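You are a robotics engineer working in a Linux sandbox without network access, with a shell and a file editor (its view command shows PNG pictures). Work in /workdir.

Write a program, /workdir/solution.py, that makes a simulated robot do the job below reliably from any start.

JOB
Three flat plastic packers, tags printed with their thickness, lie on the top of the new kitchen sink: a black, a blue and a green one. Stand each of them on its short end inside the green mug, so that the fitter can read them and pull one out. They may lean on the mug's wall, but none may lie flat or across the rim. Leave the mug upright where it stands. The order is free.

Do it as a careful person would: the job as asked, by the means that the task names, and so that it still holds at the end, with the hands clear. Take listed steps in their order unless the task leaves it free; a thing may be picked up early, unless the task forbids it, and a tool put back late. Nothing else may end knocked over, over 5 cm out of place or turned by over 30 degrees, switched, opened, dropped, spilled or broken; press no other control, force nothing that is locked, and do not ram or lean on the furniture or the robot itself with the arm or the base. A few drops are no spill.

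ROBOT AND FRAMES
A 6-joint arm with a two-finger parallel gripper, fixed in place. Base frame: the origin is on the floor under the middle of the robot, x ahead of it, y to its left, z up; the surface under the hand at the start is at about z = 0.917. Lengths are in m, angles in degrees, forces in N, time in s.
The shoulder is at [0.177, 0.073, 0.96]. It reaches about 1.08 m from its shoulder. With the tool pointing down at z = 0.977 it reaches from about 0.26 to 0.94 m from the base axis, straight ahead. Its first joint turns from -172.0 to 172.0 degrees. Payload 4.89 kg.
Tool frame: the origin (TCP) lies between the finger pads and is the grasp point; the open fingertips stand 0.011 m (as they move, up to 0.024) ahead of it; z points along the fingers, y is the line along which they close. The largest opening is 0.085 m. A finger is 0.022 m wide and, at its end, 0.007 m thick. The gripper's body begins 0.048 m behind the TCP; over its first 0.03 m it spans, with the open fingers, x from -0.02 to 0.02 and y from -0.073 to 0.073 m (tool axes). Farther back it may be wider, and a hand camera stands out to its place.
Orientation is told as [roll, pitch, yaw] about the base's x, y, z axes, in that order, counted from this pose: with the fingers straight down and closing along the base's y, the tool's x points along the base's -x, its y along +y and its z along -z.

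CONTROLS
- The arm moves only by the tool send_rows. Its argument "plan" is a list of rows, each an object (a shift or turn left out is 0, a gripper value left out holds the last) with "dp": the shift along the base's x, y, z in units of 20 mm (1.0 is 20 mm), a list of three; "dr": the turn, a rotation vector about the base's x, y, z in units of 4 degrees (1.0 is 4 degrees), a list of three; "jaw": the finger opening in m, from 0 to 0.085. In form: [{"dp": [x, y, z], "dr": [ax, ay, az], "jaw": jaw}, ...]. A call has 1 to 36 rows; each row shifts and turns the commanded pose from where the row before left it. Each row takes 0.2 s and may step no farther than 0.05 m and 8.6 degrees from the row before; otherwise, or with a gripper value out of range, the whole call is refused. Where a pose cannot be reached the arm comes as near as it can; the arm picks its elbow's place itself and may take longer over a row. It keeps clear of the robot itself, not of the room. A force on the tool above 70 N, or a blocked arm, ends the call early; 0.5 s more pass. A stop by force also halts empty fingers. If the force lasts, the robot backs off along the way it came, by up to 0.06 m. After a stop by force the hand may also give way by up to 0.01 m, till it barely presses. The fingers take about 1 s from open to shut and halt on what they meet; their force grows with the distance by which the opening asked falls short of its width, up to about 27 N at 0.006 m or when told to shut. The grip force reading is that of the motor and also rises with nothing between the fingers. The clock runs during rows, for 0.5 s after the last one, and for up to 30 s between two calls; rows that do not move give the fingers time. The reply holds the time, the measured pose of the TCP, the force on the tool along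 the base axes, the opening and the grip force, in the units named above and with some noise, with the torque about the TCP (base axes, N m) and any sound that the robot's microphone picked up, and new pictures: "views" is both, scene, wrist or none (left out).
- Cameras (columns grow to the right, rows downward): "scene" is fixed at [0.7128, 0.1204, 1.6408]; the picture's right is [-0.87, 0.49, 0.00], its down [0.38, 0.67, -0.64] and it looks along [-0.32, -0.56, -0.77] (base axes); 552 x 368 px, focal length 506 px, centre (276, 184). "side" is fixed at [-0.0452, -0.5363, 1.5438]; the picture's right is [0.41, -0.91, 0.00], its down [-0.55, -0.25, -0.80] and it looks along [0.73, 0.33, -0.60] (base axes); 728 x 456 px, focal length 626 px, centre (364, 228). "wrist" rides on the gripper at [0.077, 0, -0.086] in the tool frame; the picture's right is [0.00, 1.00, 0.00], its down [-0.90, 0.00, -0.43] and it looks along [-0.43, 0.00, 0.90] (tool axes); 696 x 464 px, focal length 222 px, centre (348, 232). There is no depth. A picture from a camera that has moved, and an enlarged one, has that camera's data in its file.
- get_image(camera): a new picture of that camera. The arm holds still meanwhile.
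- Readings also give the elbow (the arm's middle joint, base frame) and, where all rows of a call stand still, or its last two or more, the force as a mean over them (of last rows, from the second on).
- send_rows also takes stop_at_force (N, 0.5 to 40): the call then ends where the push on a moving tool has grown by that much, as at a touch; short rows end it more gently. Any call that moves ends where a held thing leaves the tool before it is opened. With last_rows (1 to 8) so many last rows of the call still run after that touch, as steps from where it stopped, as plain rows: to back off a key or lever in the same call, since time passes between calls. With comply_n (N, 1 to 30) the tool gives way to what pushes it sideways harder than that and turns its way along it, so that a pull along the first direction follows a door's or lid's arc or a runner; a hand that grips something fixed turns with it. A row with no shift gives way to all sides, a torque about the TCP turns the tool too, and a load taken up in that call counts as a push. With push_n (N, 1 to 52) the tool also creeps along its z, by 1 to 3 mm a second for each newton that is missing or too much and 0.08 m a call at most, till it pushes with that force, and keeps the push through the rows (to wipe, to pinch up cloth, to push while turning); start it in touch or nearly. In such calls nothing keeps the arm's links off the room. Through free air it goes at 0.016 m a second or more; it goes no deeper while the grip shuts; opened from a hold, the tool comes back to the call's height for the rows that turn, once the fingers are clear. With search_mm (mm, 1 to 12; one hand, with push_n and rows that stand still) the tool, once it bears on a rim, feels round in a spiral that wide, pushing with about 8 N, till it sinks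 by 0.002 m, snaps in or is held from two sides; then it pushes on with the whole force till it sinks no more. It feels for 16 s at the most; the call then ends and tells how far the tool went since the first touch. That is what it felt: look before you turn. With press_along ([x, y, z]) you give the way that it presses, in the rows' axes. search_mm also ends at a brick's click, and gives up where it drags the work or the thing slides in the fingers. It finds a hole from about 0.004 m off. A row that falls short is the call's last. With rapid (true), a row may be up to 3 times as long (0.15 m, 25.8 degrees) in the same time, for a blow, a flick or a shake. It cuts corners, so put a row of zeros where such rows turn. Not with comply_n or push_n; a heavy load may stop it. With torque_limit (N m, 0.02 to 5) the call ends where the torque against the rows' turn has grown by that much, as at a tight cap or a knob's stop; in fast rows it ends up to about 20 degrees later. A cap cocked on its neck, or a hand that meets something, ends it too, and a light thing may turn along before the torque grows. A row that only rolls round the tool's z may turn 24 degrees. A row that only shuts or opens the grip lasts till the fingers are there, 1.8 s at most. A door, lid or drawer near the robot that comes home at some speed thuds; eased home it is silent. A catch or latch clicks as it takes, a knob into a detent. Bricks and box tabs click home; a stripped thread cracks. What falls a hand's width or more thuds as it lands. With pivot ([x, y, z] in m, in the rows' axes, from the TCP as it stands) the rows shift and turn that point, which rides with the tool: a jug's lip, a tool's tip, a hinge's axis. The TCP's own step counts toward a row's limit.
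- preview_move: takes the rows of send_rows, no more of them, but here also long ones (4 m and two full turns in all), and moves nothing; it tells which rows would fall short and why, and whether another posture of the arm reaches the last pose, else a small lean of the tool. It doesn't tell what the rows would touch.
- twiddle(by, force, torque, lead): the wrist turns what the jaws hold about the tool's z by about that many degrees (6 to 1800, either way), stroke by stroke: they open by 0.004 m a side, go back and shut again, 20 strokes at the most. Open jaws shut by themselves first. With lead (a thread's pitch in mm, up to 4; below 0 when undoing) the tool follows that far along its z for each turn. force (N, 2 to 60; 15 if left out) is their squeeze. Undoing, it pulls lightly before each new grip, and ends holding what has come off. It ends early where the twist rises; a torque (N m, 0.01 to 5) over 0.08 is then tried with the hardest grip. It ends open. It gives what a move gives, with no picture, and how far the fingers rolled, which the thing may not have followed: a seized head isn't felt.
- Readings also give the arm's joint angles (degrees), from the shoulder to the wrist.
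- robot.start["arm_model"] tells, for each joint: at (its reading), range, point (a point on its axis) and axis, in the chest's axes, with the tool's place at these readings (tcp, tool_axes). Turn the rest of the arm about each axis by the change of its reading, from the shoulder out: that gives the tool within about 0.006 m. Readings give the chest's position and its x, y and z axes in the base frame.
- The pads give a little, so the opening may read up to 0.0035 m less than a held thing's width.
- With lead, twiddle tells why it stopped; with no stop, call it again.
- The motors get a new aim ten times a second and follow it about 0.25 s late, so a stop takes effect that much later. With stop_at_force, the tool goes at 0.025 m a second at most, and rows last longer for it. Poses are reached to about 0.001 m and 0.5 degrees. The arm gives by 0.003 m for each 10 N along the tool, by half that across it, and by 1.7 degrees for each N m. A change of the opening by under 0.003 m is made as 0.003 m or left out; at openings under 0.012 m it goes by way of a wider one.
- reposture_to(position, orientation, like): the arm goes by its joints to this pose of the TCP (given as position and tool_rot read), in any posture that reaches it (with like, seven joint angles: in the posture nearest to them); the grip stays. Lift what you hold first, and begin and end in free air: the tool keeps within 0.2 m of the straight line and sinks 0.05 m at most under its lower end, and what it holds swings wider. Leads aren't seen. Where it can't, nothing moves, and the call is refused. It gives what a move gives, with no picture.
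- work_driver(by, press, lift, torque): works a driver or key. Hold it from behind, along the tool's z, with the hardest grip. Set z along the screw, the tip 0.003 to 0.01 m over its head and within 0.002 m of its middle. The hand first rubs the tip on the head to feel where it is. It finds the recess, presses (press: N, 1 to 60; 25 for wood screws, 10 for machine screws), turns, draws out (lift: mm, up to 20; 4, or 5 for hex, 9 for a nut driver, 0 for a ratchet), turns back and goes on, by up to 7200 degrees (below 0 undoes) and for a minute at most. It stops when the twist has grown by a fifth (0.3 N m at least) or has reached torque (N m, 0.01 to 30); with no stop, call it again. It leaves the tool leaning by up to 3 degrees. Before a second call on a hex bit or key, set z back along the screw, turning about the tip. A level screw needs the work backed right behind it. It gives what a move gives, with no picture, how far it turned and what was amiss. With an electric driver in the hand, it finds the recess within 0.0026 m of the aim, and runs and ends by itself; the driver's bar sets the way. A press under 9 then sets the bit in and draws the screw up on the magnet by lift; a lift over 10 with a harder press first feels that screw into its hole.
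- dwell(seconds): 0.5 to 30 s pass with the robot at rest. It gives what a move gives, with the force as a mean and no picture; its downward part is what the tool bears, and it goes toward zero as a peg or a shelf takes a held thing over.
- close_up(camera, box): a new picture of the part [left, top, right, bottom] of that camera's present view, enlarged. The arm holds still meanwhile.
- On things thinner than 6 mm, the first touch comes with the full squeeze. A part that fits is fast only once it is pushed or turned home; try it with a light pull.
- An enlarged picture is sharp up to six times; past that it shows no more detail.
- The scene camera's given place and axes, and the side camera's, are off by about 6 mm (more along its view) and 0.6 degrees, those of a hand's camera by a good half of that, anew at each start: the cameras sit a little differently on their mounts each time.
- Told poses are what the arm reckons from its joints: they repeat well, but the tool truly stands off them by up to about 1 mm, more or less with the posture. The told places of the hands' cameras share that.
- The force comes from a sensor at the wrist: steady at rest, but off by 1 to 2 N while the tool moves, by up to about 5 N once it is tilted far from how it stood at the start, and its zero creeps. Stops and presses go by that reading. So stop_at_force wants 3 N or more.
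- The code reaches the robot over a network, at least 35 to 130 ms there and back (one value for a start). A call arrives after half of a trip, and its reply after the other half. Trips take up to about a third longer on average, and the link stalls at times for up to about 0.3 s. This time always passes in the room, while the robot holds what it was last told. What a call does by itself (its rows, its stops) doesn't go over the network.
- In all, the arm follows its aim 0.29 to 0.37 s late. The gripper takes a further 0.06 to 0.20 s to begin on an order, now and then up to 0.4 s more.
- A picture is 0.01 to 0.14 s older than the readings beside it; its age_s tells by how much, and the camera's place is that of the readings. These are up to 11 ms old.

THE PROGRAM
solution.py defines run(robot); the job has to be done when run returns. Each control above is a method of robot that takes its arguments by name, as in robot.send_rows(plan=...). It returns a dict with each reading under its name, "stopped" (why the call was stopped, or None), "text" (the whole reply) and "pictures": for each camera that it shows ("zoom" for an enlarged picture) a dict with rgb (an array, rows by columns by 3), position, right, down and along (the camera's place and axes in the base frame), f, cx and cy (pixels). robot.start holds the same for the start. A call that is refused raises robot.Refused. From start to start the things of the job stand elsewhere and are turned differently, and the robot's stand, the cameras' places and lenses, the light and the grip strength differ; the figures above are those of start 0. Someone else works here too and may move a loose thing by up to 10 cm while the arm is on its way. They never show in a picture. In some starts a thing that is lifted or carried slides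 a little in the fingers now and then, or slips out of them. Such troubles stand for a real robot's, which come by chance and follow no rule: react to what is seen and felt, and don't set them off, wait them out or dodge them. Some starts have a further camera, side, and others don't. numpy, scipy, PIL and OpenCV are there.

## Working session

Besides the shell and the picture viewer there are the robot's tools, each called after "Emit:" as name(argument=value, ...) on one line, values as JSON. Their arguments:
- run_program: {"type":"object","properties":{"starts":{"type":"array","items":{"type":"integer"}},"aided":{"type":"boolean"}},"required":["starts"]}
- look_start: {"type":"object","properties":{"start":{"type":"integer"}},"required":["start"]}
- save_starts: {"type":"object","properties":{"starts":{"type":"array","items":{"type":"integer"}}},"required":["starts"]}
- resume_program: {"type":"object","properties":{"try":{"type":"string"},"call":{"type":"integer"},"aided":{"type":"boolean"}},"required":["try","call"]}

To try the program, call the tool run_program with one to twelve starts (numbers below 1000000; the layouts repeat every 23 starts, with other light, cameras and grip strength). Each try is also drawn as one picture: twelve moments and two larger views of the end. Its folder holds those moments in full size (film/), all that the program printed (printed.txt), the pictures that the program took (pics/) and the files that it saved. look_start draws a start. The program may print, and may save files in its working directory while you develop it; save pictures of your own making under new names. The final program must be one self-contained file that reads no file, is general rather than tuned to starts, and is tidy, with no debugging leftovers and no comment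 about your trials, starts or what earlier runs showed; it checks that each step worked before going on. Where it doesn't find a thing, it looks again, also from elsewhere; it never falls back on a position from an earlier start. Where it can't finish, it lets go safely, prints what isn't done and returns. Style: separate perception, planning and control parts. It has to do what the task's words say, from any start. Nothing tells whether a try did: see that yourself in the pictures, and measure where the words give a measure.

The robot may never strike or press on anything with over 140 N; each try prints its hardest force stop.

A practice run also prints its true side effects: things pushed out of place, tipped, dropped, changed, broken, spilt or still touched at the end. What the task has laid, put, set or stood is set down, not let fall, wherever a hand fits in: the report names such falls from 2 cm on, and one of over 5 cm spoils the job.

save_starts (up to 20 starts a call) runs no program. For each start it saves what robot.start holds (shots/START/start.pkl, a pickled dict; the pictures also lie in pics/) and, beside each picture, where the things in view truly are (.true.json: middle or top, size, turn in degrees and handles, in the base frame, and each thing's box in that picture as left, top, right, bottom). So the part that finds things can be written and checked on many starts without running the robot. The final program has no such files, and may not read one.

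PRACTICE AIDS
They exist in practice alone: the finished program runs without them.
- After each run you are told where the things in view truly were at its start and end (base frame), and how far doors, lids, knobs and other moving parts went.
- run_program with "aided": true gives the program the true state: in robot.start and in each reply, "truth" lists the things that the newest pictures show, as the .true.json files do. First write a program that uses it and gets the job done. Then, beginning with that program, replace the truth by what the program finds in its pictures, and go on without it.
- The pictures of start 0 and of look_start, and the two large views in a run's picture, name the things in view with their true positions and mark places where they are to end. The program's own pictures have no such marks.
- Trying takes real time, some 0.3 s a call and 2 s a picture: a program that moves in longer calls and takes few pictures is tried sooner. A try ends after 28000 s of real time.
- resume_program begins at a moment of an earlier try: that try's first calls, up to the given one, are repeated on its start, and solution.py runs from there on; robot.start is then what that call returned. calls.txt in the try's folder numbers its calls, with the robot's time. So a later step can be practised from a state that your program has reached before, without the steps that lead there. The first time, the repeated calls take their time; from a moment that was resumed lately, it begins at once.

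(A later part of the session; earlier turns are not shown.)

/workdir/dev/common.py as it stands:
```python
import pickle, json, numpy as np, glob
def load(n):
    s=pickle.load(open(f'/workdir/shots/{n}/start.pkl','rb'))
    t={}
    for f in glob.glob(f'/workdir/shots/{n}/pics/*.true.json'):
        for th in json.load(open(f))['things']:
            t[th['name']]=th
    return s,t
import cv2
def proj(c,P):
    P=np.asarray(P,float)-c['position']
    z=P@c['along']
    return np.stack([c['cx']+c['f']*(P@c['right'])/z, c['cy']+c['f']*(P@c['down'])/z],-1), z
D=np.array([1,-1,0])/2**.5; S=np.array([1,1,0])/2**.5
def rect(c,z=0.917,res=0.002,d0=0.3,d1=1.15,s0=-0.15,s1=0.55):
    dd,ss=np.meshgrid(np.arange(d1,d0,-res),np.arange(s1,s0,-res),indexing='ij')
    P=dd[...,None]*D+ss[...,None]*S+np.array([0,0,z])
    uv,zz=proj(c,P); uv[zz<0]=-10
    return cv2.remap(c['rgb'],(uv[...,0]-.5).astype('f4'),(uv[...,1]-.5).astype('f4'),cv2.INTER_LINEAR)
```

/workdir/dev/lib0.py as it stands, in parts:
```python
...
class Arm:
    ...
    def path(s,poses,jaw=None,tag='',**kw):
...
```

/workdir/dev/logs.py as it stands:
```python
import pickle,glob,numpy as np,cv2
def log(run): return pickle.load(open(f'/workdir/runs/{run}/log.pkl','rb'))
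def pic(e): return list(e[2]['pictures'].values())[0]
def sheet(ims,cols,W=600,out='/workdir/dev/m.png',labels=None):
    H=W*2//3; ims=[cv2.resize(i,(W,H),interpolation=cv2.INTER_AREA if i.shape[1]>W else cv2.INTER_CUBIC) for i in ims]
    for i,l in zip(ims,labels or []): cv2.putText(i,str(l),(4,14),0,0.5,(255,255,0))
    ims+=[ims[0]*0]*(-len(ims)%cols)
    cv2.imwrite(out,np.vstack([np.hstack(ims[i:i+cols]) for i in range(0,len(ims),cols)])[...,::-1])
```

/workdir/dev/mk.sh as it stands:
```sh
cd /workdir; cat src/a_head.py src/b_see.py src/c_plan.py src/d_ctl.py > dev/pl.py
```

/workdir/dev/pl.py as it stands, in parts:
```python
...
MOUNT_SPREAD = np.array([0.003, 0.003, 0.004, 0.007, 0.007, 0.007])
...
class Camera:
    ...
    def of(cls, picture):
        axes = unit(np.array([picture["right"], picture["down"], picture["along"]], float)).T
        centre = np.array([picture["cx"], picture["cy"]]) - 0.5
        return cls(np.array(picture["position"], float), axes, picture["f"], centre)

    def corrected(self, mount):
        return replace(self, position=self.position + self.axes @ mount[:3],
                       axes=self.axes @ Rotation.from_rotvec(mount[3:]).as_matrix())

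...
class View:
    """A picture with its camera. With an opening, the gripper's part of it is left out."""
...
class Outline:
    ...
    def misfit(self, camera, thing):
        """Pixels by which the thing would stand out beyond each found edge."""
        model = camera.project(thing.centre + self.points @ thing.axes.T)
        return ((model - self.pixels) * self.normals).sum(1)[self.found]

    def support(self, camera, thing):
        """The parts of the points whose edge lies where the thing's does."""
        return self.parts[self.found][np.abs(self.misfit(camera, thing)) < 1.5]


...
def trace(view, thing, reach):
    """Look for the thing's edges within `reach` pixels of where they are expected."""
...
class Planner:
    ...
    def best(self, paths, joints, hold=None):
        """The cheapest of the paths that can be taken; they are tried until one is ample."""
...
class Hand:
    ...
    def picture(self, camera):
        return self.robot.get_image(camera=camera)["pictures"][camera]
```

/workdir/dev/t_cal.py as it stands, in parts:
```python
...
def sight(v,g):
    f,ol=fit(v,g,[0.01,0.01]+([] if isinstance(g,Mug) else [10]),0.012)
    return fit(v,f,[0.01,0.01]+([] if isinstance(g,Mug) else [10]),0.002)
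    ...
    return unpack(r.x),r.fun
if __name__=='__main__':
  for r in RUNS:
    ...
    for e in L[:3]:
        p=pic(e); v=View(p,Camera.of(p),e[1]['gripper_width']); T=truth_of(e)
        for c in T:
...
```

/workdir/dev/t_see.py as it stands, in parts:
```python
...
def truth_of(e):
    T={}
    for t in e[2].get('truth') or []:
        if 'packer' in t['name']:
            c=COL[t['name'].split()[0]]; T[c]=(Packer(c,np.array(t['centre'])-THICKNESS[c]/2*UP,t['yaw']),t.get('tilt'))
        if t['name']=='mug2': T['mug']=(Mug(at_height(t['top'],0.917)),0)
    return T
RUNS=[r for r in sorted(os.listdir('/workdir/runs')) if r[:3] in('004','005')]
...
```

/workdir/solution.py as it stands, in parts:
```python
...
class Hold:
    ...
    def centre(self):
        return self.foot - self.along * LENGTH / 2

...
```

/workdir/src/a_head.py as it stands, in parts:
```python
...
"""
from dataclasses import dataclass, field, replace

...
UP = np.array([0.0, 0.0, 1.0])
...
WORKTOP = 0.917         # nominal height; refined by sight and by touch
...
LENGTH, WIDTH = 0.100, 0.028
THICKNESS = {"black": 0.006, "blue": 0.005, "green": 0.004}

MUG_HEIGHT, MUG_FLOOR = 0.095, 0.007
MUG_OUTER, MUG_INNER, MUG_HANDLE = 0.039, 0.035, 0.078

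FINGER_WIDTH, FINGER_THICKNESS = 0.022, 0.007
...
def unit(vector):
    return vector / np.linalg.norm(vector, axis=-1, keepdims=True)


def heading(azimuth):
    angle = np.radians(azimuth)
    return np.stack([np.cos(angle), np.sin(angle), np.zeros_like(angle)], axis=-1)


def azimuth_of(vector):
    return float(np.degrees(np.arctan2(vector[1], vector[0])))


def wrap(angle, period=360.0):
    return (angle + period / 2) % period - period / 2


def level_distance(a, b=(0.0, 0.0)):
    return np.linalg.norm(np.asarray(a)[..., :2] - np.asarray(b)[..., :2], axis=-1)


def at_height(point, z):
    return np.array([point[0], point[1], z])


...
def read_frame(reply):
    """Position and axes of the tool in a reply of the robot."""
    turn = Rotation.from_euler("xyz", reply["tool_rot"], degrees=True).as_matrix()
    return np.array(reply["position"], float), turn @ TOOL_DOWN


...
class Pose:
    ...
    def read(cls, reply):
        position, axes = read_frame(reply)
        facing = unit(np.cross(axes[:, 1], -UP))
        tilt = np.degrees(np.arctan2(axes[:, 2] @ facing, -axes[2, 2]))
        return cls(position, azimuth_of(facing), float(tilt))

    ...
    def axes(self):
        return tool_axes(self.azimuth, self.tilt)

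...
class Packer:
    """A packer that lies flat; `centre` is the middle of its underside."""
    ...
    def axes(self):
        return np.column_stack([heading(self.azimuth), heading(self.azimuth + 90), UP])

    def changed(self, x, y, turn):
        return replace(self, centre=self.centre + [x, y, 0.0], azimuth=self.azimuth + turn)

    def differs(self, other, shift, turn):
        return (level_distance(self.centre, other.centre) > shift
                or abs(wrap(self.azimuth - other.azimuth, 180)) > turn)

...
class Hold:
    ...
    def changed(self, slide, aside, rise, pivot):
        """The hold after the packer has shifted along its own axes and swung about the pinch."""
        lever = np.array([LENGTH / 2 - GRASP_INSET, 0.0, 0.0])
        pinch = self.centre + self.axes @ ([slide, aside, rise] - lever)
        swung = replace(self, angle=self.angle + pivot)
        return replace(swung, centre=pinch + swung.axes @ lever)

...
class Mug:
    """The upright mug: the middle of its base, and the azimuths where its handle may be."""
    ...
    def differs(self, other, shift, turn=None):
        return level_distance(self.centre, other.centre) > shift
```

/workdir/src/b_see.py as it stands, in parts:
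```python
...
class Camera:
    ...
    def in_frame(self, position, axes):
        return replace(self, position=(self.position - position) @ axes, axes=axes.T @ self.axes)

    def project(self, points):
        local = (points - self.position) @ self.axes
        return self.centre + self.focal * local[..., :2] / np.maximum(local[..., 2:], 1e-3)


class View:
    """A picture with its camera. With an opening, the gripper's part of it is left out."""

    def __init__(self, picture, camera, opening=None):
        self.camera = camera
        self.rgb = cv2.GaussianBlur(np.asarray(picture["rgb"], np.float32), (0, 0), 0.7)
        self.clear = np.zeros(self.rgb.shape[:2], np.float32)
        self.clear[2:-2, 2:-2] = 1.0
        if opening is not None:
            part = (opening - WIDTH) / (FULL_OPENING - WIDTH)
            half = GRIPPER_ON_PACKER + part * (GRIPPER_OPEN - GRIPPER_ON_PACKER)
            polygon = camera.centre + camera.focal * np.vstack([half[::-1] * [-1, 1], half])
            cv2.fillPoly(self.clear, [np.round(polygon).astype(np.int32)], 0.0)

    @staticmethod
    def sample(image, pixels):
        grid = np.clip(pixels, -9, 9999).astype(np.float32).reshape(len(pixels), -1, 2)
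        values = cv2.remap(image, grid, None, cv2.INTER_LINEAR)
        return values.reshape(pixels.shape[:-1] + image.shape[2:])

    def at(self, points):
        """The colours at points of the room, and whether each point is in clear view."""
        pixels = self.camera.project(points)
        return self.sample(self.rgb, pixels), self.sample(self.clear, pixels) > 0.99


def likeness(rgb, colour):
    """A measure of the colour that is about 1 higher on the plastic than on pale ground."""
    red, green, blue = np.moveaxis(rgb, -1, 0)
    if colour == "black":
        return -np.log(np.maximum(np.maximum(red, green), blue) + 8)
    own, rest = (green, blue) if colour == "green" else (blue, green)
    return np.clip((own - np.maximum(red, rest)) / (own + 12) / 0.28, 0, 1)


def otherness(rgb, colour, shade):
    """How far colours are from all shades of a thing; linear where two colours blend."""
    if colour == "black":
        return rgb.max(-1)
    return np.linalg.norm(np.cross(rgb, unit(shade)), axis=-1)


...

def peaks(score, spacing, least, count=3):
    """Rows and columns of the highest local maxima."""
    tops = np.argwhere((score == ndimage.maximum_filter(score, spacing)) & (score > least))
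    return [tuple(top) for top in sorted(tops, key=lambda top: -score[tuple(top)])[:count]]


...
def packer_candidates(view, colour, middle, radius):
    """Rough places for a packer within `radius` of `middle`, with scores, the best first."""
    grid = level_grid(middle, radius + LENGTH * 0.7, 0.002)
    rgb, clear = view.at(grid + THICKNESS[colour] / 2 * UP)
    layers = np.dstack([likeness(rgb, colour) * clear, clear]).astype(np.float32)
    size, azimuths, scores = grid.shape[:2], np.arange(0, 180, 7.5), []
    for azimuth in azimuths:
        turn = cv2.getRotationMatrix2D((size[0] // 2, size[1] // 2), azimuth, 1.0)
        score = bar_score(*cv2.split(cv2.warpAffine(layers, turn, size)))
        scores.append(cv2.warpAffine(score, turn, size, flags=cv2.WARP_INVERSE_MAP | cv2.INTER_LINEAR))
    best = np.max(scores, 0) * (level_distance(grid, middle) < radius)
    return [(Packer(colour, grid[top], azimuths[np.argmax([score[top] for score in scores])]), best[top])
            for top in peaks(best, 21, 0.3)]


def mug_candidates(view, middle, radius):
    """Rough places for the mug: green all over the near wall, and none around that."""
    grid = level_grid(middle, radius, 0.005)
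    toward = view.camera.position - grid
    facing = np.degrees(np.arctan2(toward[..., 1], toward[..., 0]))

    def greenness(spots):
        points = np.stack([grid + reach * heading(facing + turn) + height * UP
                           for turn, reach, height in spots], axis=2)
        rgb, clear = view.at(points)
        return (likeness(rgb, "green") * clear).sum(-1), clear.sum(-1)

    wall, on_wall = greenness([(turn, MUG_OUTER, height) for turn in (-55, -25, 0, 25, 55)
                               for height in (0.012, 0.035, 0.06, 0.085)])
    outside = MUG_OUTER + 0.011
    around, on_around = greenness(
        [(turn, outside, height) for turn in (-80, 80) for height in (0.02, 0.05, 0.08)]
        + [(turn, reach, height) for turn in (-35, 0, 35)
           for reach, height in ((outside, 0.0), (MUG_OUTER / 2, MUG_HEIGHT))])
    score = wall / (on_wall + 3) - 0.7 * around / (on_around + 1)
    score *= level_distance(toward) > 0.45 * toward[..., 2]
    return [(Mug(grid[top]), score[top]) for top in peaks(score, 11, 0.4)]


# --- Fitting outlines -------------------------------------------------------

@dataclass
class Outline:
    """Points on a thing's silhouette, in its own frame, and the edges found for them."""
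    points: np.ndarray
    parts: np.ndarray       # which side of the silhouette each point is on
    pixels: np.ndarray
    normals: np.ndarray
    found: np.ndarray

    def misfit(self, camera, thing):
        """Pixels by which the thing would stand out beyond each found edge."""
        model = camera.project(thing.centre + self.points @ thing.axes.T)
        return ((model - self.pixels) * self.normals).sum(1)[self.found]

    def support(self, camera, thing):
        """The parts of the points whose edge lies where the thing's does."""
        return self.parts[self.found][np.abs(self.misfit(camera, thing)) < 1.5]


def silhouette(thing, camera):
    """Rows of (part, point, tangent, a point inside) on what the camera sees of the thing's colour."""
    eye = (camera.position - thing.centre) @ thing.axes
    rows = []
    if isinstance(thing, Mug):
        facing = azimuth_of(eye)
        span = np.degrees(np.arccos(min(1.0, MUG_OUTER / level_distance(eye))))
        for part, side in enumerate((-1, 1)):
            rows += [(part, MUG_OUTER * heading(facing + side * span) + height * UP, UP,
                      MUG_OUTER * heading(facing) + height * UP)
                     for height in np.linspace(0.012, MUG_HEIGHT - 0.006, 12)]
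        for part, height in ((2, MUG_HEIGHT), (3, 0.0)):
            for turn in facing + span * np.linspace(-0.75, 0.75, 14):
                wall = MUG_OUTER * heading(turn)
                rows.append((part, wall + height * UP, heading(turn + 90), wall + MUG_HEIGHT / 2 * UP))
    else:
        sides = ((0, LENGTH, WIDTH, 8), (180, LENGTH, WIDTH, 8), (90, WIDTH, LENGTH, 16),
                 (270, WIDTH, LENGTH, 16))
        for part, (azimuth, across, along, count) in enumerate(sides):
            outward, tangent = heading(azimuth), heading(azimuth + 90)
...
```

View /workdir/dev/m.png

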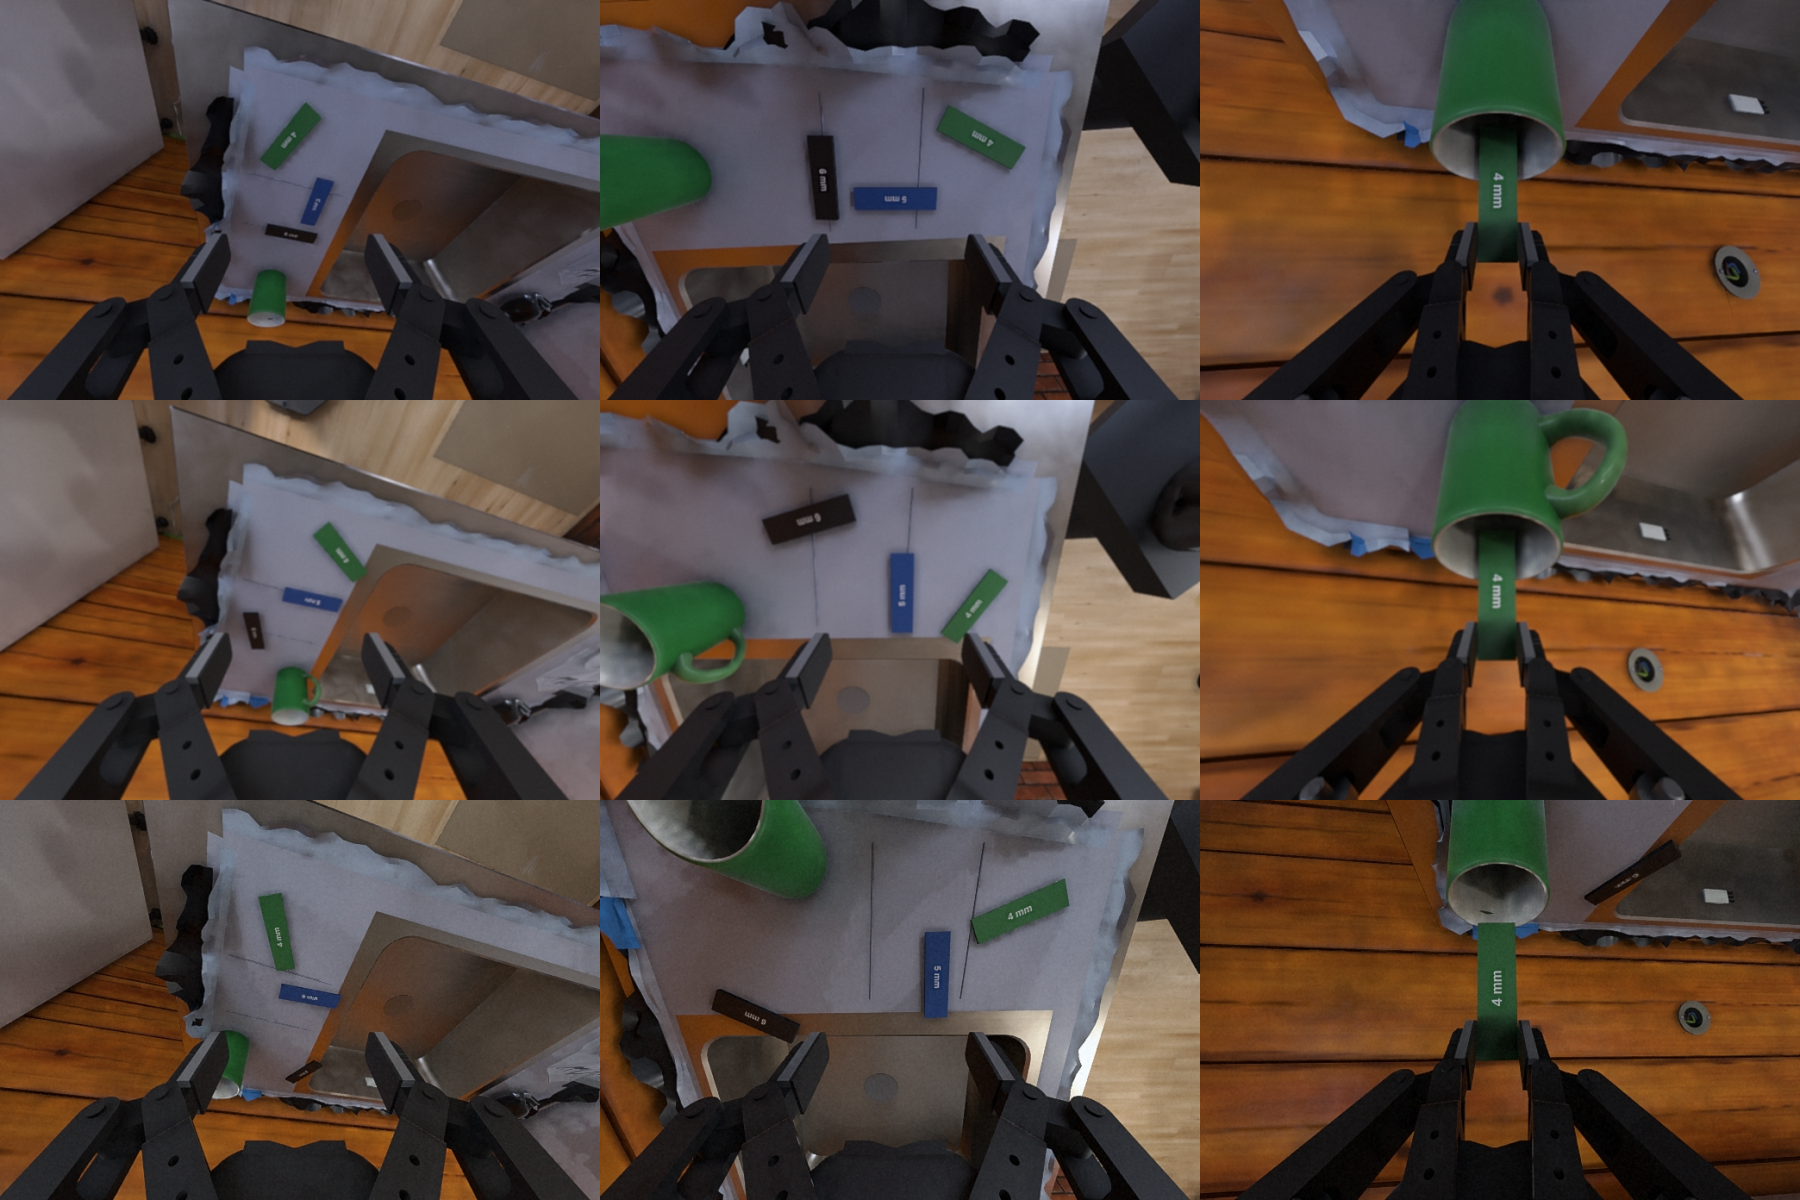

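```bash
cd /workdir; cat > dev/t_mug.py <<'E'
import sys; sys.path.insert(0,'/workdir/dev')
from t_cal import *
import collections
# mount from truth
def truemount(L):
    S=[]
    for e in L:
        if e[0].startswith(('survey','hover')):
            p=pic(e); v=View(p,Camera.of(p),e[1]['gripper_width']); T=truth_of(e)
            for c in T:
                if c=='mug' or abs(T[c][0].centre[2]-0.917)>0.002: continue
                f,ol=sight(v,T[c][0])
                if len(ol.support(v.camera,f))>30: S.append((replace(T[c][0],centre=at_height(T[c][0].centre,0.917)),v.camera,ol))
    r=least_squares(lambda x:np.concatenate([ol.misfit(cam.corrected(x[:6]*MOUNT_SPREAD),t)+x[6] for t,cam,ol in S]+[x*.1]),np.zeros(7),loss='soft_l1',f_scale=0.5)
    return r.x[:6]*MOUNT_SPREAD,r.x[6]
if __name__=='__main__':
  R=collections.defaultdict(list); M={}
  for r in RUNS:
    L=log(r); m,b=truemount(L); M[r]=m; print(r,(m[:3]*1e3).round(1),np.degrees(m[3:]).round(2),round(b,2))
    for e in L:
        if e[0].startswith(('survey','entry','after','half','down')):
            p=pic(e); v=View(p,Camera.of(p).corrected(m),e[1]['gripper_width']); T=truth_of(e)
            if 'mug' not in T: continue
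            g=T['mug'][0]; ol=trace(v,g,6.0); mis=ol.misfit(v.camera,g); P=ol.points[ol.found]
            dist=(g.centre+P-v.camera.position)@v.camera.axes[:,2]
            for k,pt,x,d in zip(ol.parts[ol.found],P,mis,dist): R[(e[0][0],min(k,1) if k<2 else k, round(pt[2],3))].append((x*d/v.camera.focal*1e3,x))
  pickle.dump(M,open('/workdir/dev/mounts.pkl','wb'))
  D=collections.defaultdict(list)
  for (t,k,h),v in R.items(): D[(t,0 if k<2 else k,h)]+=v
  for t in 'sehd':
    print(t,' '.join('%d/%.0f:%.1f'%(k[1],k[2]*1e3,np.median(np.array(D[k])[:,0])) for k in sorted(D) if k[0]==t))
E
python3 dev/t_mug.py; cd dev; python3 -c "
from logs import *
L=log('005_start13'); L2=log('005_start2')
ims=[pic(e)['rgb'][100:340,170:530] for e in L if e[0][:4] in('hove',)]+[pic(L2[7])['rgb'][0:240,200:560],pic(L2[1])['rgb'][180:340,0:240],pic(L2[-2])['rgb'][0:240,200:560]]
sheet(ims,3)"
```

```text
004_start0 [5.  1.4 1.6] [ 0.21  0.01 -0.26] -0.2
005_start10 [1.1 3.9 8.9] [ 0.43 -0.33  0.14] -0.26
005_start11 [ 6.2  3.5 -6.7] [0.66 0.14 0.16] 0.01
005_start12 [-3.8  7.1 -3.8] [ 0.22 -0.17  0.18] 0.01
005_start13 [ 2.2 -3.3 -4.6] [-0.15 -0.15  0.11] -0.36
005_start14 [ 1.1 -1.6  2.6] [-0.39  0.04 -0.25] -0.34
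005_start2 [ 2.2  0.8 -3. ] [0.54 0.02 0.  ] -0.47
005_start3 [-5.1  1.  -6.7] [0.05 0.25 0.39] -0.14
005_start4 [-2.9 -0.8 -1. ] [0.18 0.2  0.33] -0.26
005_start6 [0.9 1.5 9.3] [0.01 0.01 0.15] -0.48
005_start7 [ 1.4 -0.6  4.1] [-0.48  0.12  0.06] -0.16
005_start8 [2.6 4.3 4.7] [-0.11  0.09 -0.25] -0.27
005_start9 [0.9 4.1 8.3] [ 0.93 -0.44 -0.29] -0.29
s 0/12:2.4 0/19:2.2 0/26:1.9 0/33:1.6 0/40:1.3 0/47:1.1 0/54:0.9 0/61:0.5 0/68:0.4 0/75:0.2 0/82:-0.0 0/89:-0.8 2/95:-0.7 3/0:3.5
e 0/12:2.2 0/19:2.0 0/26:1.7 0/33:1.6 0/40:1.3 0/47:1.0 0/54:0.7 0/61:0.6 0/68:0.3 0/75:0.1 0/82:-0.1 0/89:-0.4 2/95:-1.5 3/0:3.7
h 0/12:2.3 0/19:1.9 0/26:1.9 0/33:1.6 0/40:1.3 0/47:0.9 0/54:0.5 0/61:0.5 0/68:0.2 0/75:0.2 0/82:-0.0 0/89:-0.3 2/95:-1.3 3/0:3.4
d 0/12:2.2 0/19:2.1 0/26:1.6 0/33:1.2 0/40:0.8 0/47:0.7 0/54:0.6 0/61:0.4 0/68:0.2 0/75:0.1 0/82:-0.1 0/89:-0.2 2/95:-1.0 3/0:3.5
```

View /workdir/dev/m.png

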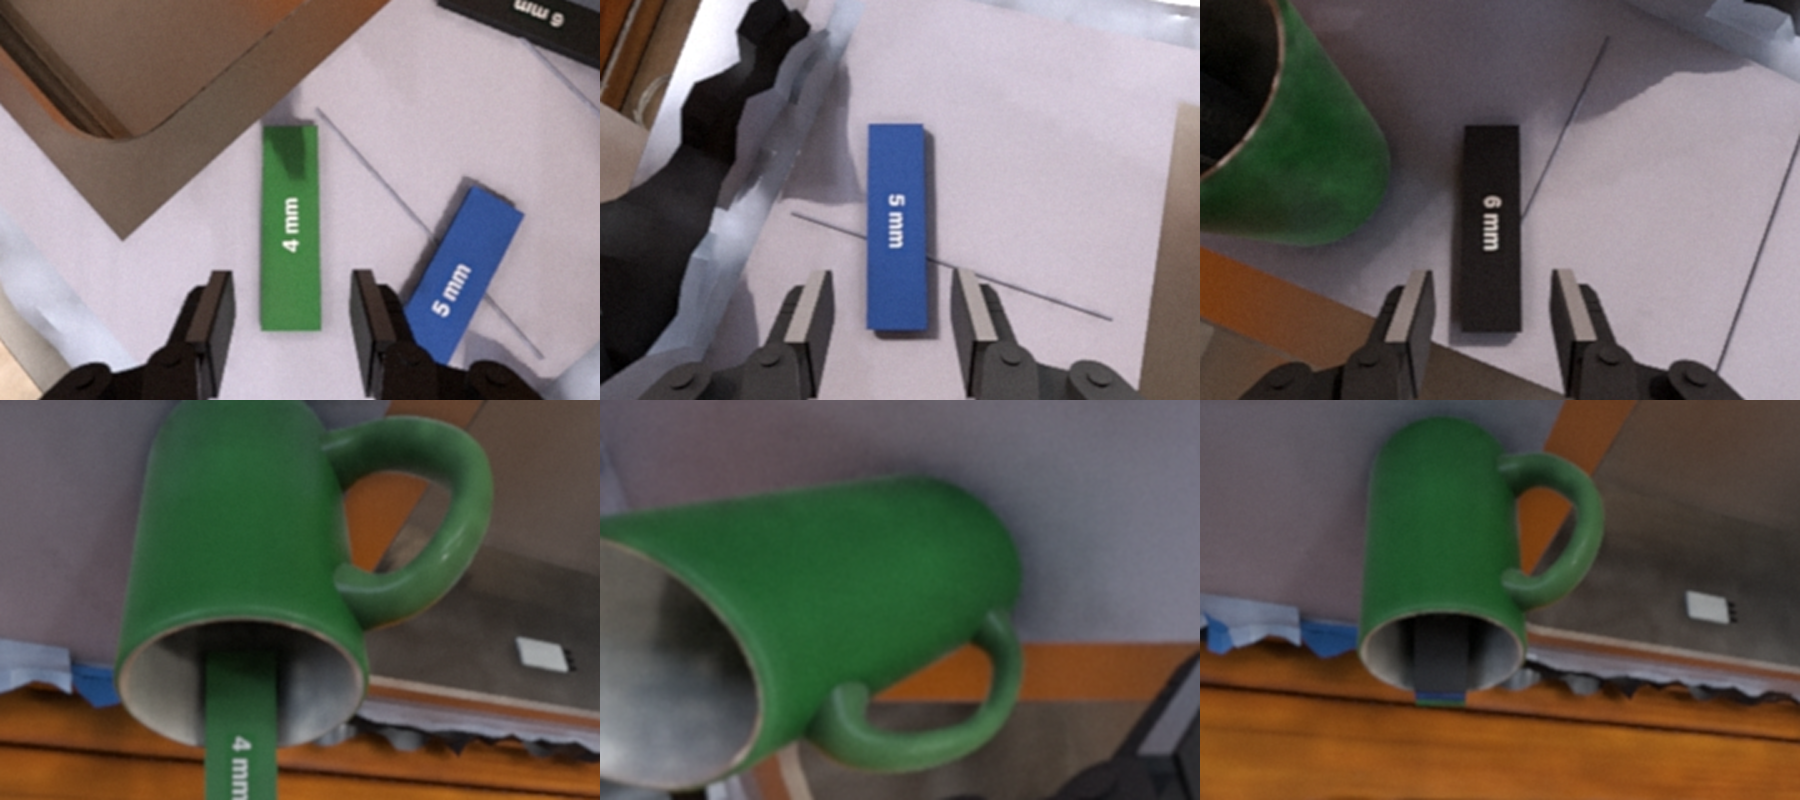

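```bash
cd /workdir; python3 - <<'E'
s=open('src/b_see.py').read()
s=s.replace('''    if colour == "black":
        return -np.log(np.maximum(np.maximum(red, green), blue) + 8)
    own, rest = (green, blue) if colour == "green" else (blue, green)
    return np.clip((own - np.maximum(red, rest)) / (own + 12) / 0.28, 0, 1)
''','''    if colour == "black":
        return -np.log(rgb.max(-1) + 8) - likeness(rgb, "green") - likeness(rgb, "blue")
    own, rest, most = (green, blue, 1.0) if colour == "green" else (blue, green, 2.0)
    return np.clip((own - np.maximum(red, rest)) / (own + 12) / 0.28, 0, most)
''')
s=s.replace('''    @staticmethod
    def sample(image, pixels):''','''    def without(self, points):
        """The view with the hull of these points of the room left out."""
        view = copy.copy(self)
        if np.all((points - self.camera.position) @ self.camera.axes[:, 2] > 0.01):
            hull = cv2.convexHull(np.round(self.camera.project(points)).astype(np.int32))
            view.clear = cv2.fillConvexPoly(self.clear.copy(), hull, 0.0)
        return view

    @staticmethod
    def sample(image, pixels):''')
i=s.index('# --- Fitting outlines')
s=s[:i]+'''# --- Fitting outlines -------------------------------------------------------

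@dataclass
class Outline:
    """Points in view on a thing's silhouette, in its own frame, and the edges found for them.

    Parts 0 and 1 are the two long sides. Parts 2 and 3 are a packer's ends, the
    forward one first, or the mug's lip and base.
    """
    points: np.ndarray
    parts: np.ndarray
    pixels: np.ndarray
    normals: np.ndarray
    found: np.ndarray
    support: np.ndarray = None      # for each part, how many edges agree with the fitted thing

    def misfit(self, camera, thing, stretch=0.0):
        """Pixels by which the thing would stand out beyond each found edge."""
        model = camera.project(thing.centre + (1 + stretch) * self.points @ thing.axes.T)
        return ((model - self.pixels) * self.normals).sum(1)[self.found]

    def confirms(self, share, least):
        """Whether enough of the outline agrees to fix the thing's place."""
        return (self.support.sum() >= max(least, share * len(self.points))
                and self.support[:2].max() >= 6 and self.support[2:].max() >= 4)


def mug_silhouette(eye):
    facing = azimuth_of(eye)
    span = np.degrees(np.arccos(min(1.0, MUG_OUTER / level_distance(eye))))
    for part, side in enumerate((-1, 1)):
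        for height in np.linspace(0.012, MUG_HEIGHT - 0.006, 12):
            radius = MUG_BASE + MUG_FLARE * height
            yield (part, radius * heading(facing + side * span) + height * UP, UP,
                   radius * heading(facing) + height * UP)
    for part, radius, height in ((2, MUG_LIP, MUG_HEIGHT), (3, MUG_BASE, MUG_CHAMFER)):
        for turn in facing + span * np.linspace(-0.75, 0.75, 14):
            yield (part, radius * heading(turn) + height * UP, heading(turn + 90),
                   MUG_OUTER * heading(turn) + MUG_HEIGHT / 2 * UP)


def packer_silhouette(eye, thickness):
    sides = ((90, WIDTH, LENGTH, 16), (270, WIDTH, LENGTH, 16), (0, LENGTH, WIDTH, 8),
             (180, LENGTH, WIDTH, 8))
    for part, (azimuth, across, along, count) in enumerate(sides):
        outward, tangent = heading(azimuth), heading(azimuth + 90)
        level = (0.0 if eye @ outward > across / 2 else thickness) * UP
        for step in np.linspace(0.004 - along / 2, along / 2 - 0.004, count):
            yield part, outward * across / 2 + tangent * step + level, tangent, level


def trace(view, thing, reach):
    """Look for the thing's edges within `reach` pixels of where they are expected."""
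    eye = (view.camera.position - thing.centre) @ thing.axes
    rows = (mug_silhouette(eye) if isinstance(thing, Mug)
            else packer_silhouette(eye, THICKNESS[thing.colour]))
    parts, points, tangents, inside = map(np.array, zip(*rows))
    here, ahead, inner = (view.camera.project(thing.centre + local @ thing.axes.T)
                          for local in (points, points + 0.001 * tangents, inside))
    normals = unit((ahead - here)[:, ::-1] * [1, -1] + 1e-9)
    normals *= np.sign(((here - inner) * normals).sum(1, keepdims=True))

    step, width = 0.5, 8
    offsets = np.arange(-round(reach / step) - width // 2, round(reach / step) + width // 2 + 1) * step
    pixels = here[:, None] + offsets[:, None] * normals[:, None]
    clear = view.sample(view.clear, pixels) > 0.99
    seen = clear[:, np.abs(offsets) <= 3].all(1)
    shade = np.median(view.sample(view.rgb, here + (inner - here) / 4)[seen | ~seen.any()], 0) + 1
    profile = otherness(view.sample(view.rgb, pixels), thing.colour, shade)

    low, high = profile[:, :-width], profile[:, width:]
    rise = (high - low) / (low + 0.15 * shade.max() + 4) * clear[:, width:]
    first = rise.argmax(1)
    for _ in range(2):
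        window = np.take_along_axis(profile, first[:, None] + np.arange(width + 1), 1)
        slopes = np.maximum(np.diff(window), 0) ** 2
        middle = first + (slopes * (np.arange(width) + 0.5)).sum(1) / (slopes.sum(1) + 1e-6)
        first = np.clip(np.round(middle - width / 2).astype(int), 0, low.shape[1] - 1)
    edges = here + (offsets[0] + middle * step)[:, None] * normals
    return Outline(points[seen], parts[seen], edges[seen], normals[seen], rise.max(1)[seen] > 0.3)


def fit(view, guess, slack):
    """Adjust a guess, good to `slack` metres, to the edges in view. Gives it with its outline."""
    spread = np.array({Packer: [0.01, 0.01, 10.0, 0.02], Mug: [0.01, 0.01, 0.003],
                       Hold: [0.01, 0.002, 0.0007, 10.0, 0.003]}[type(guess)])

    def misfit(change):
        *shift, stretch = change * spread
        return outline.misfit(view.camera, guess.changed(*shift), stretch)

    thing, change = guess, np.zeros(len(spread))
    reach = view.camera.focal * slack / np.linalg.norm(guess.centre - view.camera.position)
    for pixels in (max(reach, 3.0), max(reach / 2, 3.0), 2.5):
        outline = trace(view, thing, pixels)
        change = least_squares(lambda c: np.append(misfit(c), c), change, loss="soft_l1",
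                               f_scale=0.7, max_nfev=12).x
        thing = guess.changed(*(change * spread)[:-1])
    outline.support = np.bincount(outline.parts[outline.found][np.abs(misfit(change)) < 1.5], minlength=4)
    return thing, outline


def search(view, name, middle, radius):
    """The mug or a packer anywhere within `radius` of `middle`, with its outline, or None."""
    guesses = (mug_candidates(view, middle, radius) if name == MUG
               else packer_candidates(view, name, middle, radius))
    fits = [fit(view, guess, 0.008) for guess in guesses]
    fits = [(thing, outline) for thing, outline in fits
            if outline.confirms(0.72, 28) and (name == MUG or outline.support[:2].min() >= 6)]
    return max(fits, key=lambda pair: pair[1].support.sum(), default=None)


def mug_hull(mug, margin=0.0):
    ring = (MUG_OUTER + margin) * heading(np.arange(0.0, 360.0, 20.0))
    return mug.centre + np.vstack([ring, ring + (MUG_HEIGHT + 4 * margin) * UP])


def carve_handle(view, mug):
    """The mug without those handle azimuths at which the view shows no handle."""
    bow = np.stack([mug.centre + reach * heading(mug.handle + turn) + height * UP
                    for turn in (-5, -2, 2, 5) for reach in (0.066, 0.072)
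                    for height in (0.048, 0.058)], axis=1)
    rgb, clear = view.without(mug_hull(mug)).at(bow)
    possible = (~clear | (likeness(rgb, "green") > 0.3)).any(1)
    return replace(mug, handle=mug.handle[possible]) if possible.any() else Mug(mug.centre)


def measure_hold(view, hold):
    """How the packer lies in the fingers now, or None. The view's camera is in the tool frame."""
    for pivot in (0, -6, 6, -12, 12, -18, -24, -31, -38, -46, -54):
        for slide in (0.0, 0.007, 0.014):
            found, outline = fit(view, hold.changed(slide, 0.0, 0.0, pivot), 0.004)
            if outline.confirms(0.65, 20) and outline.support[2] >= 6 and outline.support[3] >= 3:
                return found
    return None


def shows_in_mug(view, mug, colour):
    """Whether a strip of that colour reaches up to the rim inside the mug."""
    facing = azimuth_of(view.camera.position - mug.centre)
    band = np.array([[mug.centre + (MUG_INNER - 0.003) * heading(facing + 180 + turn) + height * UP
                      for height in np.linspace(0.072, 0.090, 5)] for turn in np.arange(-75, 76, 5)])
    rgb, clear = view.at(band)
    strips = np.convolve(likeness(rgb, colour).mean(1), np.ones(5) / 5, "valid")
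    return clear.mean() > 0.9 and np.ptp(strips) > 0.5


# --- The things' places over time -------------------------------------------

class Scene:
    """The things on the worktop as last seen, and the true mount of the wrist camera."""

    def __init__(self, start):
        self.wrist = Camera.of(start["pictures"]["wrist"]).in_frame(*read_frame(start))
        self.mount = np.zeros(6)
        self.worktop = WORKTOP
        self.middle = at_height(start["position"], WORKTOP)
        self.things = {}
        self.sightings = {}
        self.slack = 0.016

    @property
    def mug(self):
        return self.things.get(MUG)

    def packers(self, but=None):
        return [thing for name, thing in self.things.items() if name not in (MUG, but)]

    def view(self, picture, opening):
        return View(picture, Camera.of(picture).corrected(self.mount), opening)

    def hand_view(self, picture, opening):
        return View(picture, self.wrist.corrected(self.mount), opening)

    def glance(self, picture, names):
        """Rough places of the named things in a fixed camera's picture."""
        view = View(picture, Camera.of(picture))
        found = {name: search(view, name, self.middle, 0.55) for name in names}
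        return {name: pair[0] for name, pair in found.items() if pair is not None}

    def observe(self, view, names):
        """Follow the named things in a wrist view. Gives the names of those that it shows."""
        shown = []
        for name in sorted(names, key=lambda name: name != MUG):
            beside = view if name == MUG or self.mug is None else view.without(mug_hull(self.mug, 0.003))
            if self.follow(beside, name):
                shown.append(name)
        if MUG in shown and self.slack < 0.01:
            self.things[MUG] = carve_handle(view, self.mug)
        return shown

    def follow(self, view, name):
        known = self.things.get(name)
        if known is not None:
            thing, outline = fit(view, known, self.slack)
            if outline.confirms(0.65, 20) and not thing.differs(known, 1.5 * self.slack, 12):
                self.things[name] = thing
                self.sightings.setdefault(name, []).append((view, outline))
                return True
            if len(outline.points) > 40 and outline.support.sum() < 20:
                self.forget(name)
        found = search(view, name, self.middle, 0.4)
        if found is not None:
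            self.things[name], self.sightings[name] = found[0], [(view, found[1])]
        return found is not None

    def forget(self, name):
        self.things.pop(name, None)
        self.sightings.pop(name, None)

    def calibrate(self):
        """Find the camera's mount from what was seen from several sides. Tells whether it could."""
        names = list(self.sightings)
        if sum(len(self.sightings[name]) - 1 for name in names) < 3:
            return False

        def unpack(x):
            things = {}
            for name, change in zip(names, x[8:].reshape(-1, 3) * [0.01, 0.01, 10.0]):
                thing = self.things[name].changed(*change[:2 if name == MUG else 3])
                things[name] = replace(thing, centre=thing.centre + 0.0005 * x[6] * UP)
            return x[:6] * MOUNT_SPREAD, 0.3 * x[7], things

        def residuals(x):
            mount, blur, things = unpack(x)
            misfits = np.concatenate([outline.misfit(view.camera.corrected(mount), things[name]) + blur
                                      for name in names for view, outline in self.sightings[name]])
            return np.append(misfits / (1 + (misfits / 0.7) ** 2) ** 0.25, x)

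        self.mount, _, things = unpack(least_squares(residuals, np.zeros(8 + 3 * len(names))).x)
        self.things.update(things)
        self.worktop = things[names[0]].centre[2]
        self.slack = 0.005
        for view, _ in self.sightings.get(MUG, []):
            view.camera = view.camera.corrected(self.mount)
            self.things[MUG] = carve_handle(view, self.mug)
        return True
'''
s=s.replace('''    return [(Packer(colour, grid[top], azimuths[np.argmax([score[top] for score in scores])]), best[top])
            for top in peaks(best, 21, 0.3)]''','''    return [Packer(colour, grid[top], azimuths[np.argmax([score[top] for score in scores])])
            for top in peaks(best, 21, 0.3)]''')
s=s.replace("of `middle`, with scores, the best first","of `middle`, the best first")
s=s.replace("[(Mug(grid[top]), score[top]) for top","[Mug(grid[top]) for top")
s=s.replace("def peaks(score, spacing, least, count=3)","def peaks(score, spacing, least, count=5)")
open('src/b_see.py','w').write(s)
a=open('src/a_head.py').read()
a=a.replace("from dataclasses","import copy\nfrom dataclasses")
a=a.replace("MUG_HEIGHT, MUG_FLOOR = 0.095, 0.007\nMUG_OUTER, MUG_INNER, MUG_HANDLE = 0.039, 0.035, 0.078\n",'''MUG = "mug"
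MUG_HEIGHT, MUG_FLOOR, MUG_CHAMFER = 0.095, 0.007, 0.004
MUG_OUTER, MUG_INNER, MUG_HANDLE = 0.039, 0.035, 0.078      # radii
MUG_BASE, MUG_LIP, MUG_FLARE = 0.0364, 0.0372, 0.032        # radii of the green glaze; wall slope
''')
open('src/a_head.py','w').write(a)
E
sh dev/mk.sh
cat > dev/t_scene.py <<'E'
import sys; sys.path.insert(0,'/workdir/dev')
from t_see import *
from common import load
M=pickle.load(open('/workdir/dev/mounts.pkl','rb'))
NAMES=['black','blue','green',MUG]
for r in RUNS:
    L=log(r); st=load(int(r.split('start')[1]))[0]; sc=Scene(st); t0=time.time()
    sc.things=sc.glance(st['pictures']['scene'],NAMES); sc.middle=np.mean([p.centre for p in sc.packers()],0); t1=time.time()
    o=''
    for e in L[:3]: o+=' %d'%len(sc.observe(sc.view(pic(e),e[1]['gripper_width']),NAMES))
    t2=time.time(); ok=sc.calibrate(); T={}; [T.update(truth_of(e)) for e in L[:3]]
    myaw=[t['yaw'] for e in L for t in e[2]['truth'] if t['name']=='mug'][0]
    print(r[4:],o,ok,'t %.1f %.1f %.1f'%(t1-t0,t2-t1,time.time()-t2),((sc.mount-M[r])[:3]*1e3).round(1),'z %.4f'%sc.worktop,[round(level_distance(sc.things[c].centre,T[c][0].centre)*1e3,1).item() for c in NAMES],'handle',np.sort(wrap(sc.mug.handle-myaw)).round()[[0,-1]],len(sc.mug.handle))
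    o=''; left=list(NAMES)
    for e in L[3:]:
        T=truth_of(e); tag=e[0].split()[0]; c=e[0].split()[-1]
        if tag in('hover','near'):
            sh=sc.observe(sc.view(pic(e),e[1]['gripper_width']),left)
            o+=' %s('%tag[0]+' '.join('%s%.1f'%(k[2],level_distance(sc.things[k].centre,T[k][0].centre)*1e3) for k in sh)+''.join(' -'+k for k in left if k not in sc.things)+')'
        if tag=='lift': left.remove(c); sc.forget(c)
        if tag in('entry','after'):
            v=sc.view(pic(e),e[1]['gripper_width']); sh=sc.observe(v,[MUG])
            if sh and 'mug' in T:
                d=(sc.mug.centre-T['mug'][0].centre)*1e3; u=unit(at_height(v.camera.position-sc.mug.centre,0))
                o+=' %s(%.1f %.1f)'%(tag[0],d@u,np.cross(u,d)[2])
            else: o+=' %s(none)'%tag[0]
            if tag=='after': o+='['+''.join(k[2] for k in NAMES[:3] if shows_in_mug(v,sc.mug,k))+']'
    print('    ',o)
E
python3 dev/t_scene.py
```

```text
start0  4 4 4 True t 4.1 0.1 0.1 [-0.   0.2  1.1] z 0.9167 [1.1, 1.0, 0.9, 2.5] handle [-107.  153.] 18
      h(u1.5 e1.7) n(u1.7 e0.8) e(-1.7 -0.6) a(-1.4 -0.8)[ae] h(u0.4) n(u0.7) e(-1.6 -0.4) a(-0.9 -0.8)[au] h(g1.8 a1.0) n(g1.9 a1.0) e(-1.5 -0.7) a(-1.4 -0.6)[a]
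start10  4 4 4 True t 4.2 0.1 0.3 [-1.1 -0.2 -0.6] z 0.9174 [0.9, 0.8, 0.9, 0.5] handle [-174.  176.] 14
      h(e1.3) n(e1.4) e(0.5 -0.5) a(0.9 -0.4)[ae] h(g1.6 u0.6) n(u0.6) e(0.6 -0.5) a(0.4 -0.3)[au] h(g0.4 a0.3) n(g1.5 a0.4) e(0.8 -0.3) a(0.6 -0.5)[au]
start11  4 4 4 True t 4.2 0.2 0.2 [-1.  -2.3  3.4] z 0.9170 [0.8, 1.0, 2.2, 1.3] handle [-99. 141.] 25
      h(u0.4 e4.1) h(e0.5) n(e0.7) e(-2.3 0.1)
start12  4 4 4 True t 3.9 0.2 0.1 [-0.1 -1.2  2.1] z 0.9170 [0.9, 0.8, 0.4, 2.2] handle [-116.  124.] 19
      h(u2.1 e0.3) n(u2.2 e0.4) e(-0.9 -1.0) a(-0.5 -0.9)[ae] h(g2.0 u0.6) n(g3.3 u0.6) e(-0.6 -0.8) a(-0.2 -0.6)[au] h(g3.7 a1.0) n(g4.2 a0.8) e(-0.8 -0.7) a(-0.4 -0.8)[a]
start13  4 4 4 True t 3.6 0.1 0.1 [-0.5 -0.2  3. ] z 0.9163 [2.2, 2.0, 0.9, 4.5] handle [-174.   56.] 15
      h(g7.0 a3.3 u3.1 e1.5) n(a3.9 u3.3 e1.3) e(-0.7 -1.0) a(0.0 -0.8)[ae] h(u2.3) n(u1.4) e(-0.5 -1.0) a(0.1 -1.1)[au] h(g2.5 a1.6) n(g2.8 a1.4) e(-0.4 -1.1) a(-0.2 -1.2)[a]
start14  4 4 4 True t 3.6 0.1 0.1 [ 0.1  0.3 -0.3] z 0.9169 [0.3, 0.6, 0.8, 2.4] handle [-174.  176.] 15
      h(u0.4 e0.7) n(u0.5 e0.5) e(-0.1 -0.3) a(0.6 -0.4)[ae] h(a0.4 u0.5) n(u0.2) e(-0.3 -0.3)
start2  4 4 4 True t 4.1 0.1 0.1 [-0.8 -1.6  1.6] z 0.9167 [0.9, 0.8, 1.5, 2.4] handle [-175.   85.] 21
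      h(a1.3 u1.0 e1.5) n(a2.1 u0.9 e1.3) e(-1.0 -0.2) a(-0.9 -0.4)[ae] h(a0.7 u1.0) n(a0.8 u0.8) e(-1.4 -0.1) a(-0.8 -0.4)[au] h(g1.6 a0.8) n(a0.9) e(-1.2 -0.2) a(-1.2 -0.2)[a]
start3  4 4 3 True t 3.9 0.2 0.1 [ 0.8 -0.3  0.8] z 0.9168 [0.6, 1.2, 0.2, 2.2] handle [-174.  176.] 25
      h(a0.9 u1.7 e1.0) h(u2.1 e0.9) n(u2.1 e0.9) e(-0.0 0.3) a(0.5 0.0)[ae] h(a1.8 u1.0) n(a0.6 u1.0) e(0.1 -0.1) a(0.5 0.1)[au] h(a0.7) n(a0.8) e(-0.3 0.2) a(0.6 0.2)[a]
start4  4 4 4 True t 3.7 1.9 0.1 [ 0.4 -1.   0.3] z 0.9167 [0.5, 0.6, 0.6, 2.3] handle [-174.  176.] 14
      h(a1.1 u1.2 e0.8) n(a0.9 u1.0 e0.6) e(-0.3 -0.4) a(0.1 -0.6)[ae] h(a0.8 u0.7) n(a0.6 u0.5) e(-0.3 -0.5) a(-0.0 -0.5)[au] h(a0.6) n(a0.5) e(-0.1 -0.4) a(0.3 -0.5)[a]
start6  4 4 4 True t 3.8 0.1 0.1 [ 0.5 -0.5 -2.1] z 0.9172 [1.5, 0.7, 1.5, 0.5] handle [-99. 151.] 18
      h(a2.2 u1.0 e1.2) h(a1.5 u0.6 e0.7) n(a1.6 u0.9 e0.7) e(-0.5 0.6)
start7  4 4 4 True t 3.6 0.7 0.1 [ 0.   0.6 -0.3] z 0.9170 [1.1, 0.7, 0.1, 1.5] handle [-71.  29.] 11
      h( -green) h(u0.9 e0.3) n(e0.2) e(0.5 -0.6) a(0.6 -0.7)[ae] h(g2.8 a1.8 u0.8) n(u1.1) e(0.8 -0.7) a(1.2 -0.8)[au] h(g2.6 a0.7) n(a0.7) e(0.9 -0.7) a(0.9 -0.6)[a]
start8  4 4 4 True t 3.5 0.1 0.1 [ 0.2  0.9 -0.4] z 0.9173 [0.9, 0.3, 0.6, 3.0] handle [-139.  111.] 23
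      h(a1.2 u0.2 e0.1) h(a1.4 u0.6 e0.8) n(a1.3 u0.3 e0.7) e(2.4 0.6)
start9  4 4 4 True t 3.5 0.8 0.1 [-1.3 -3.  -1.8] z 0.9174 [1.3, 1.6, 1.2, 0.9] handle [-165.   85.] 16
      h(a1.4 u1.7 -green) h(a1.7 u1.8 e0.7) n(a1.7 u1.7 e0.6) e(0.3 -0.2)
```

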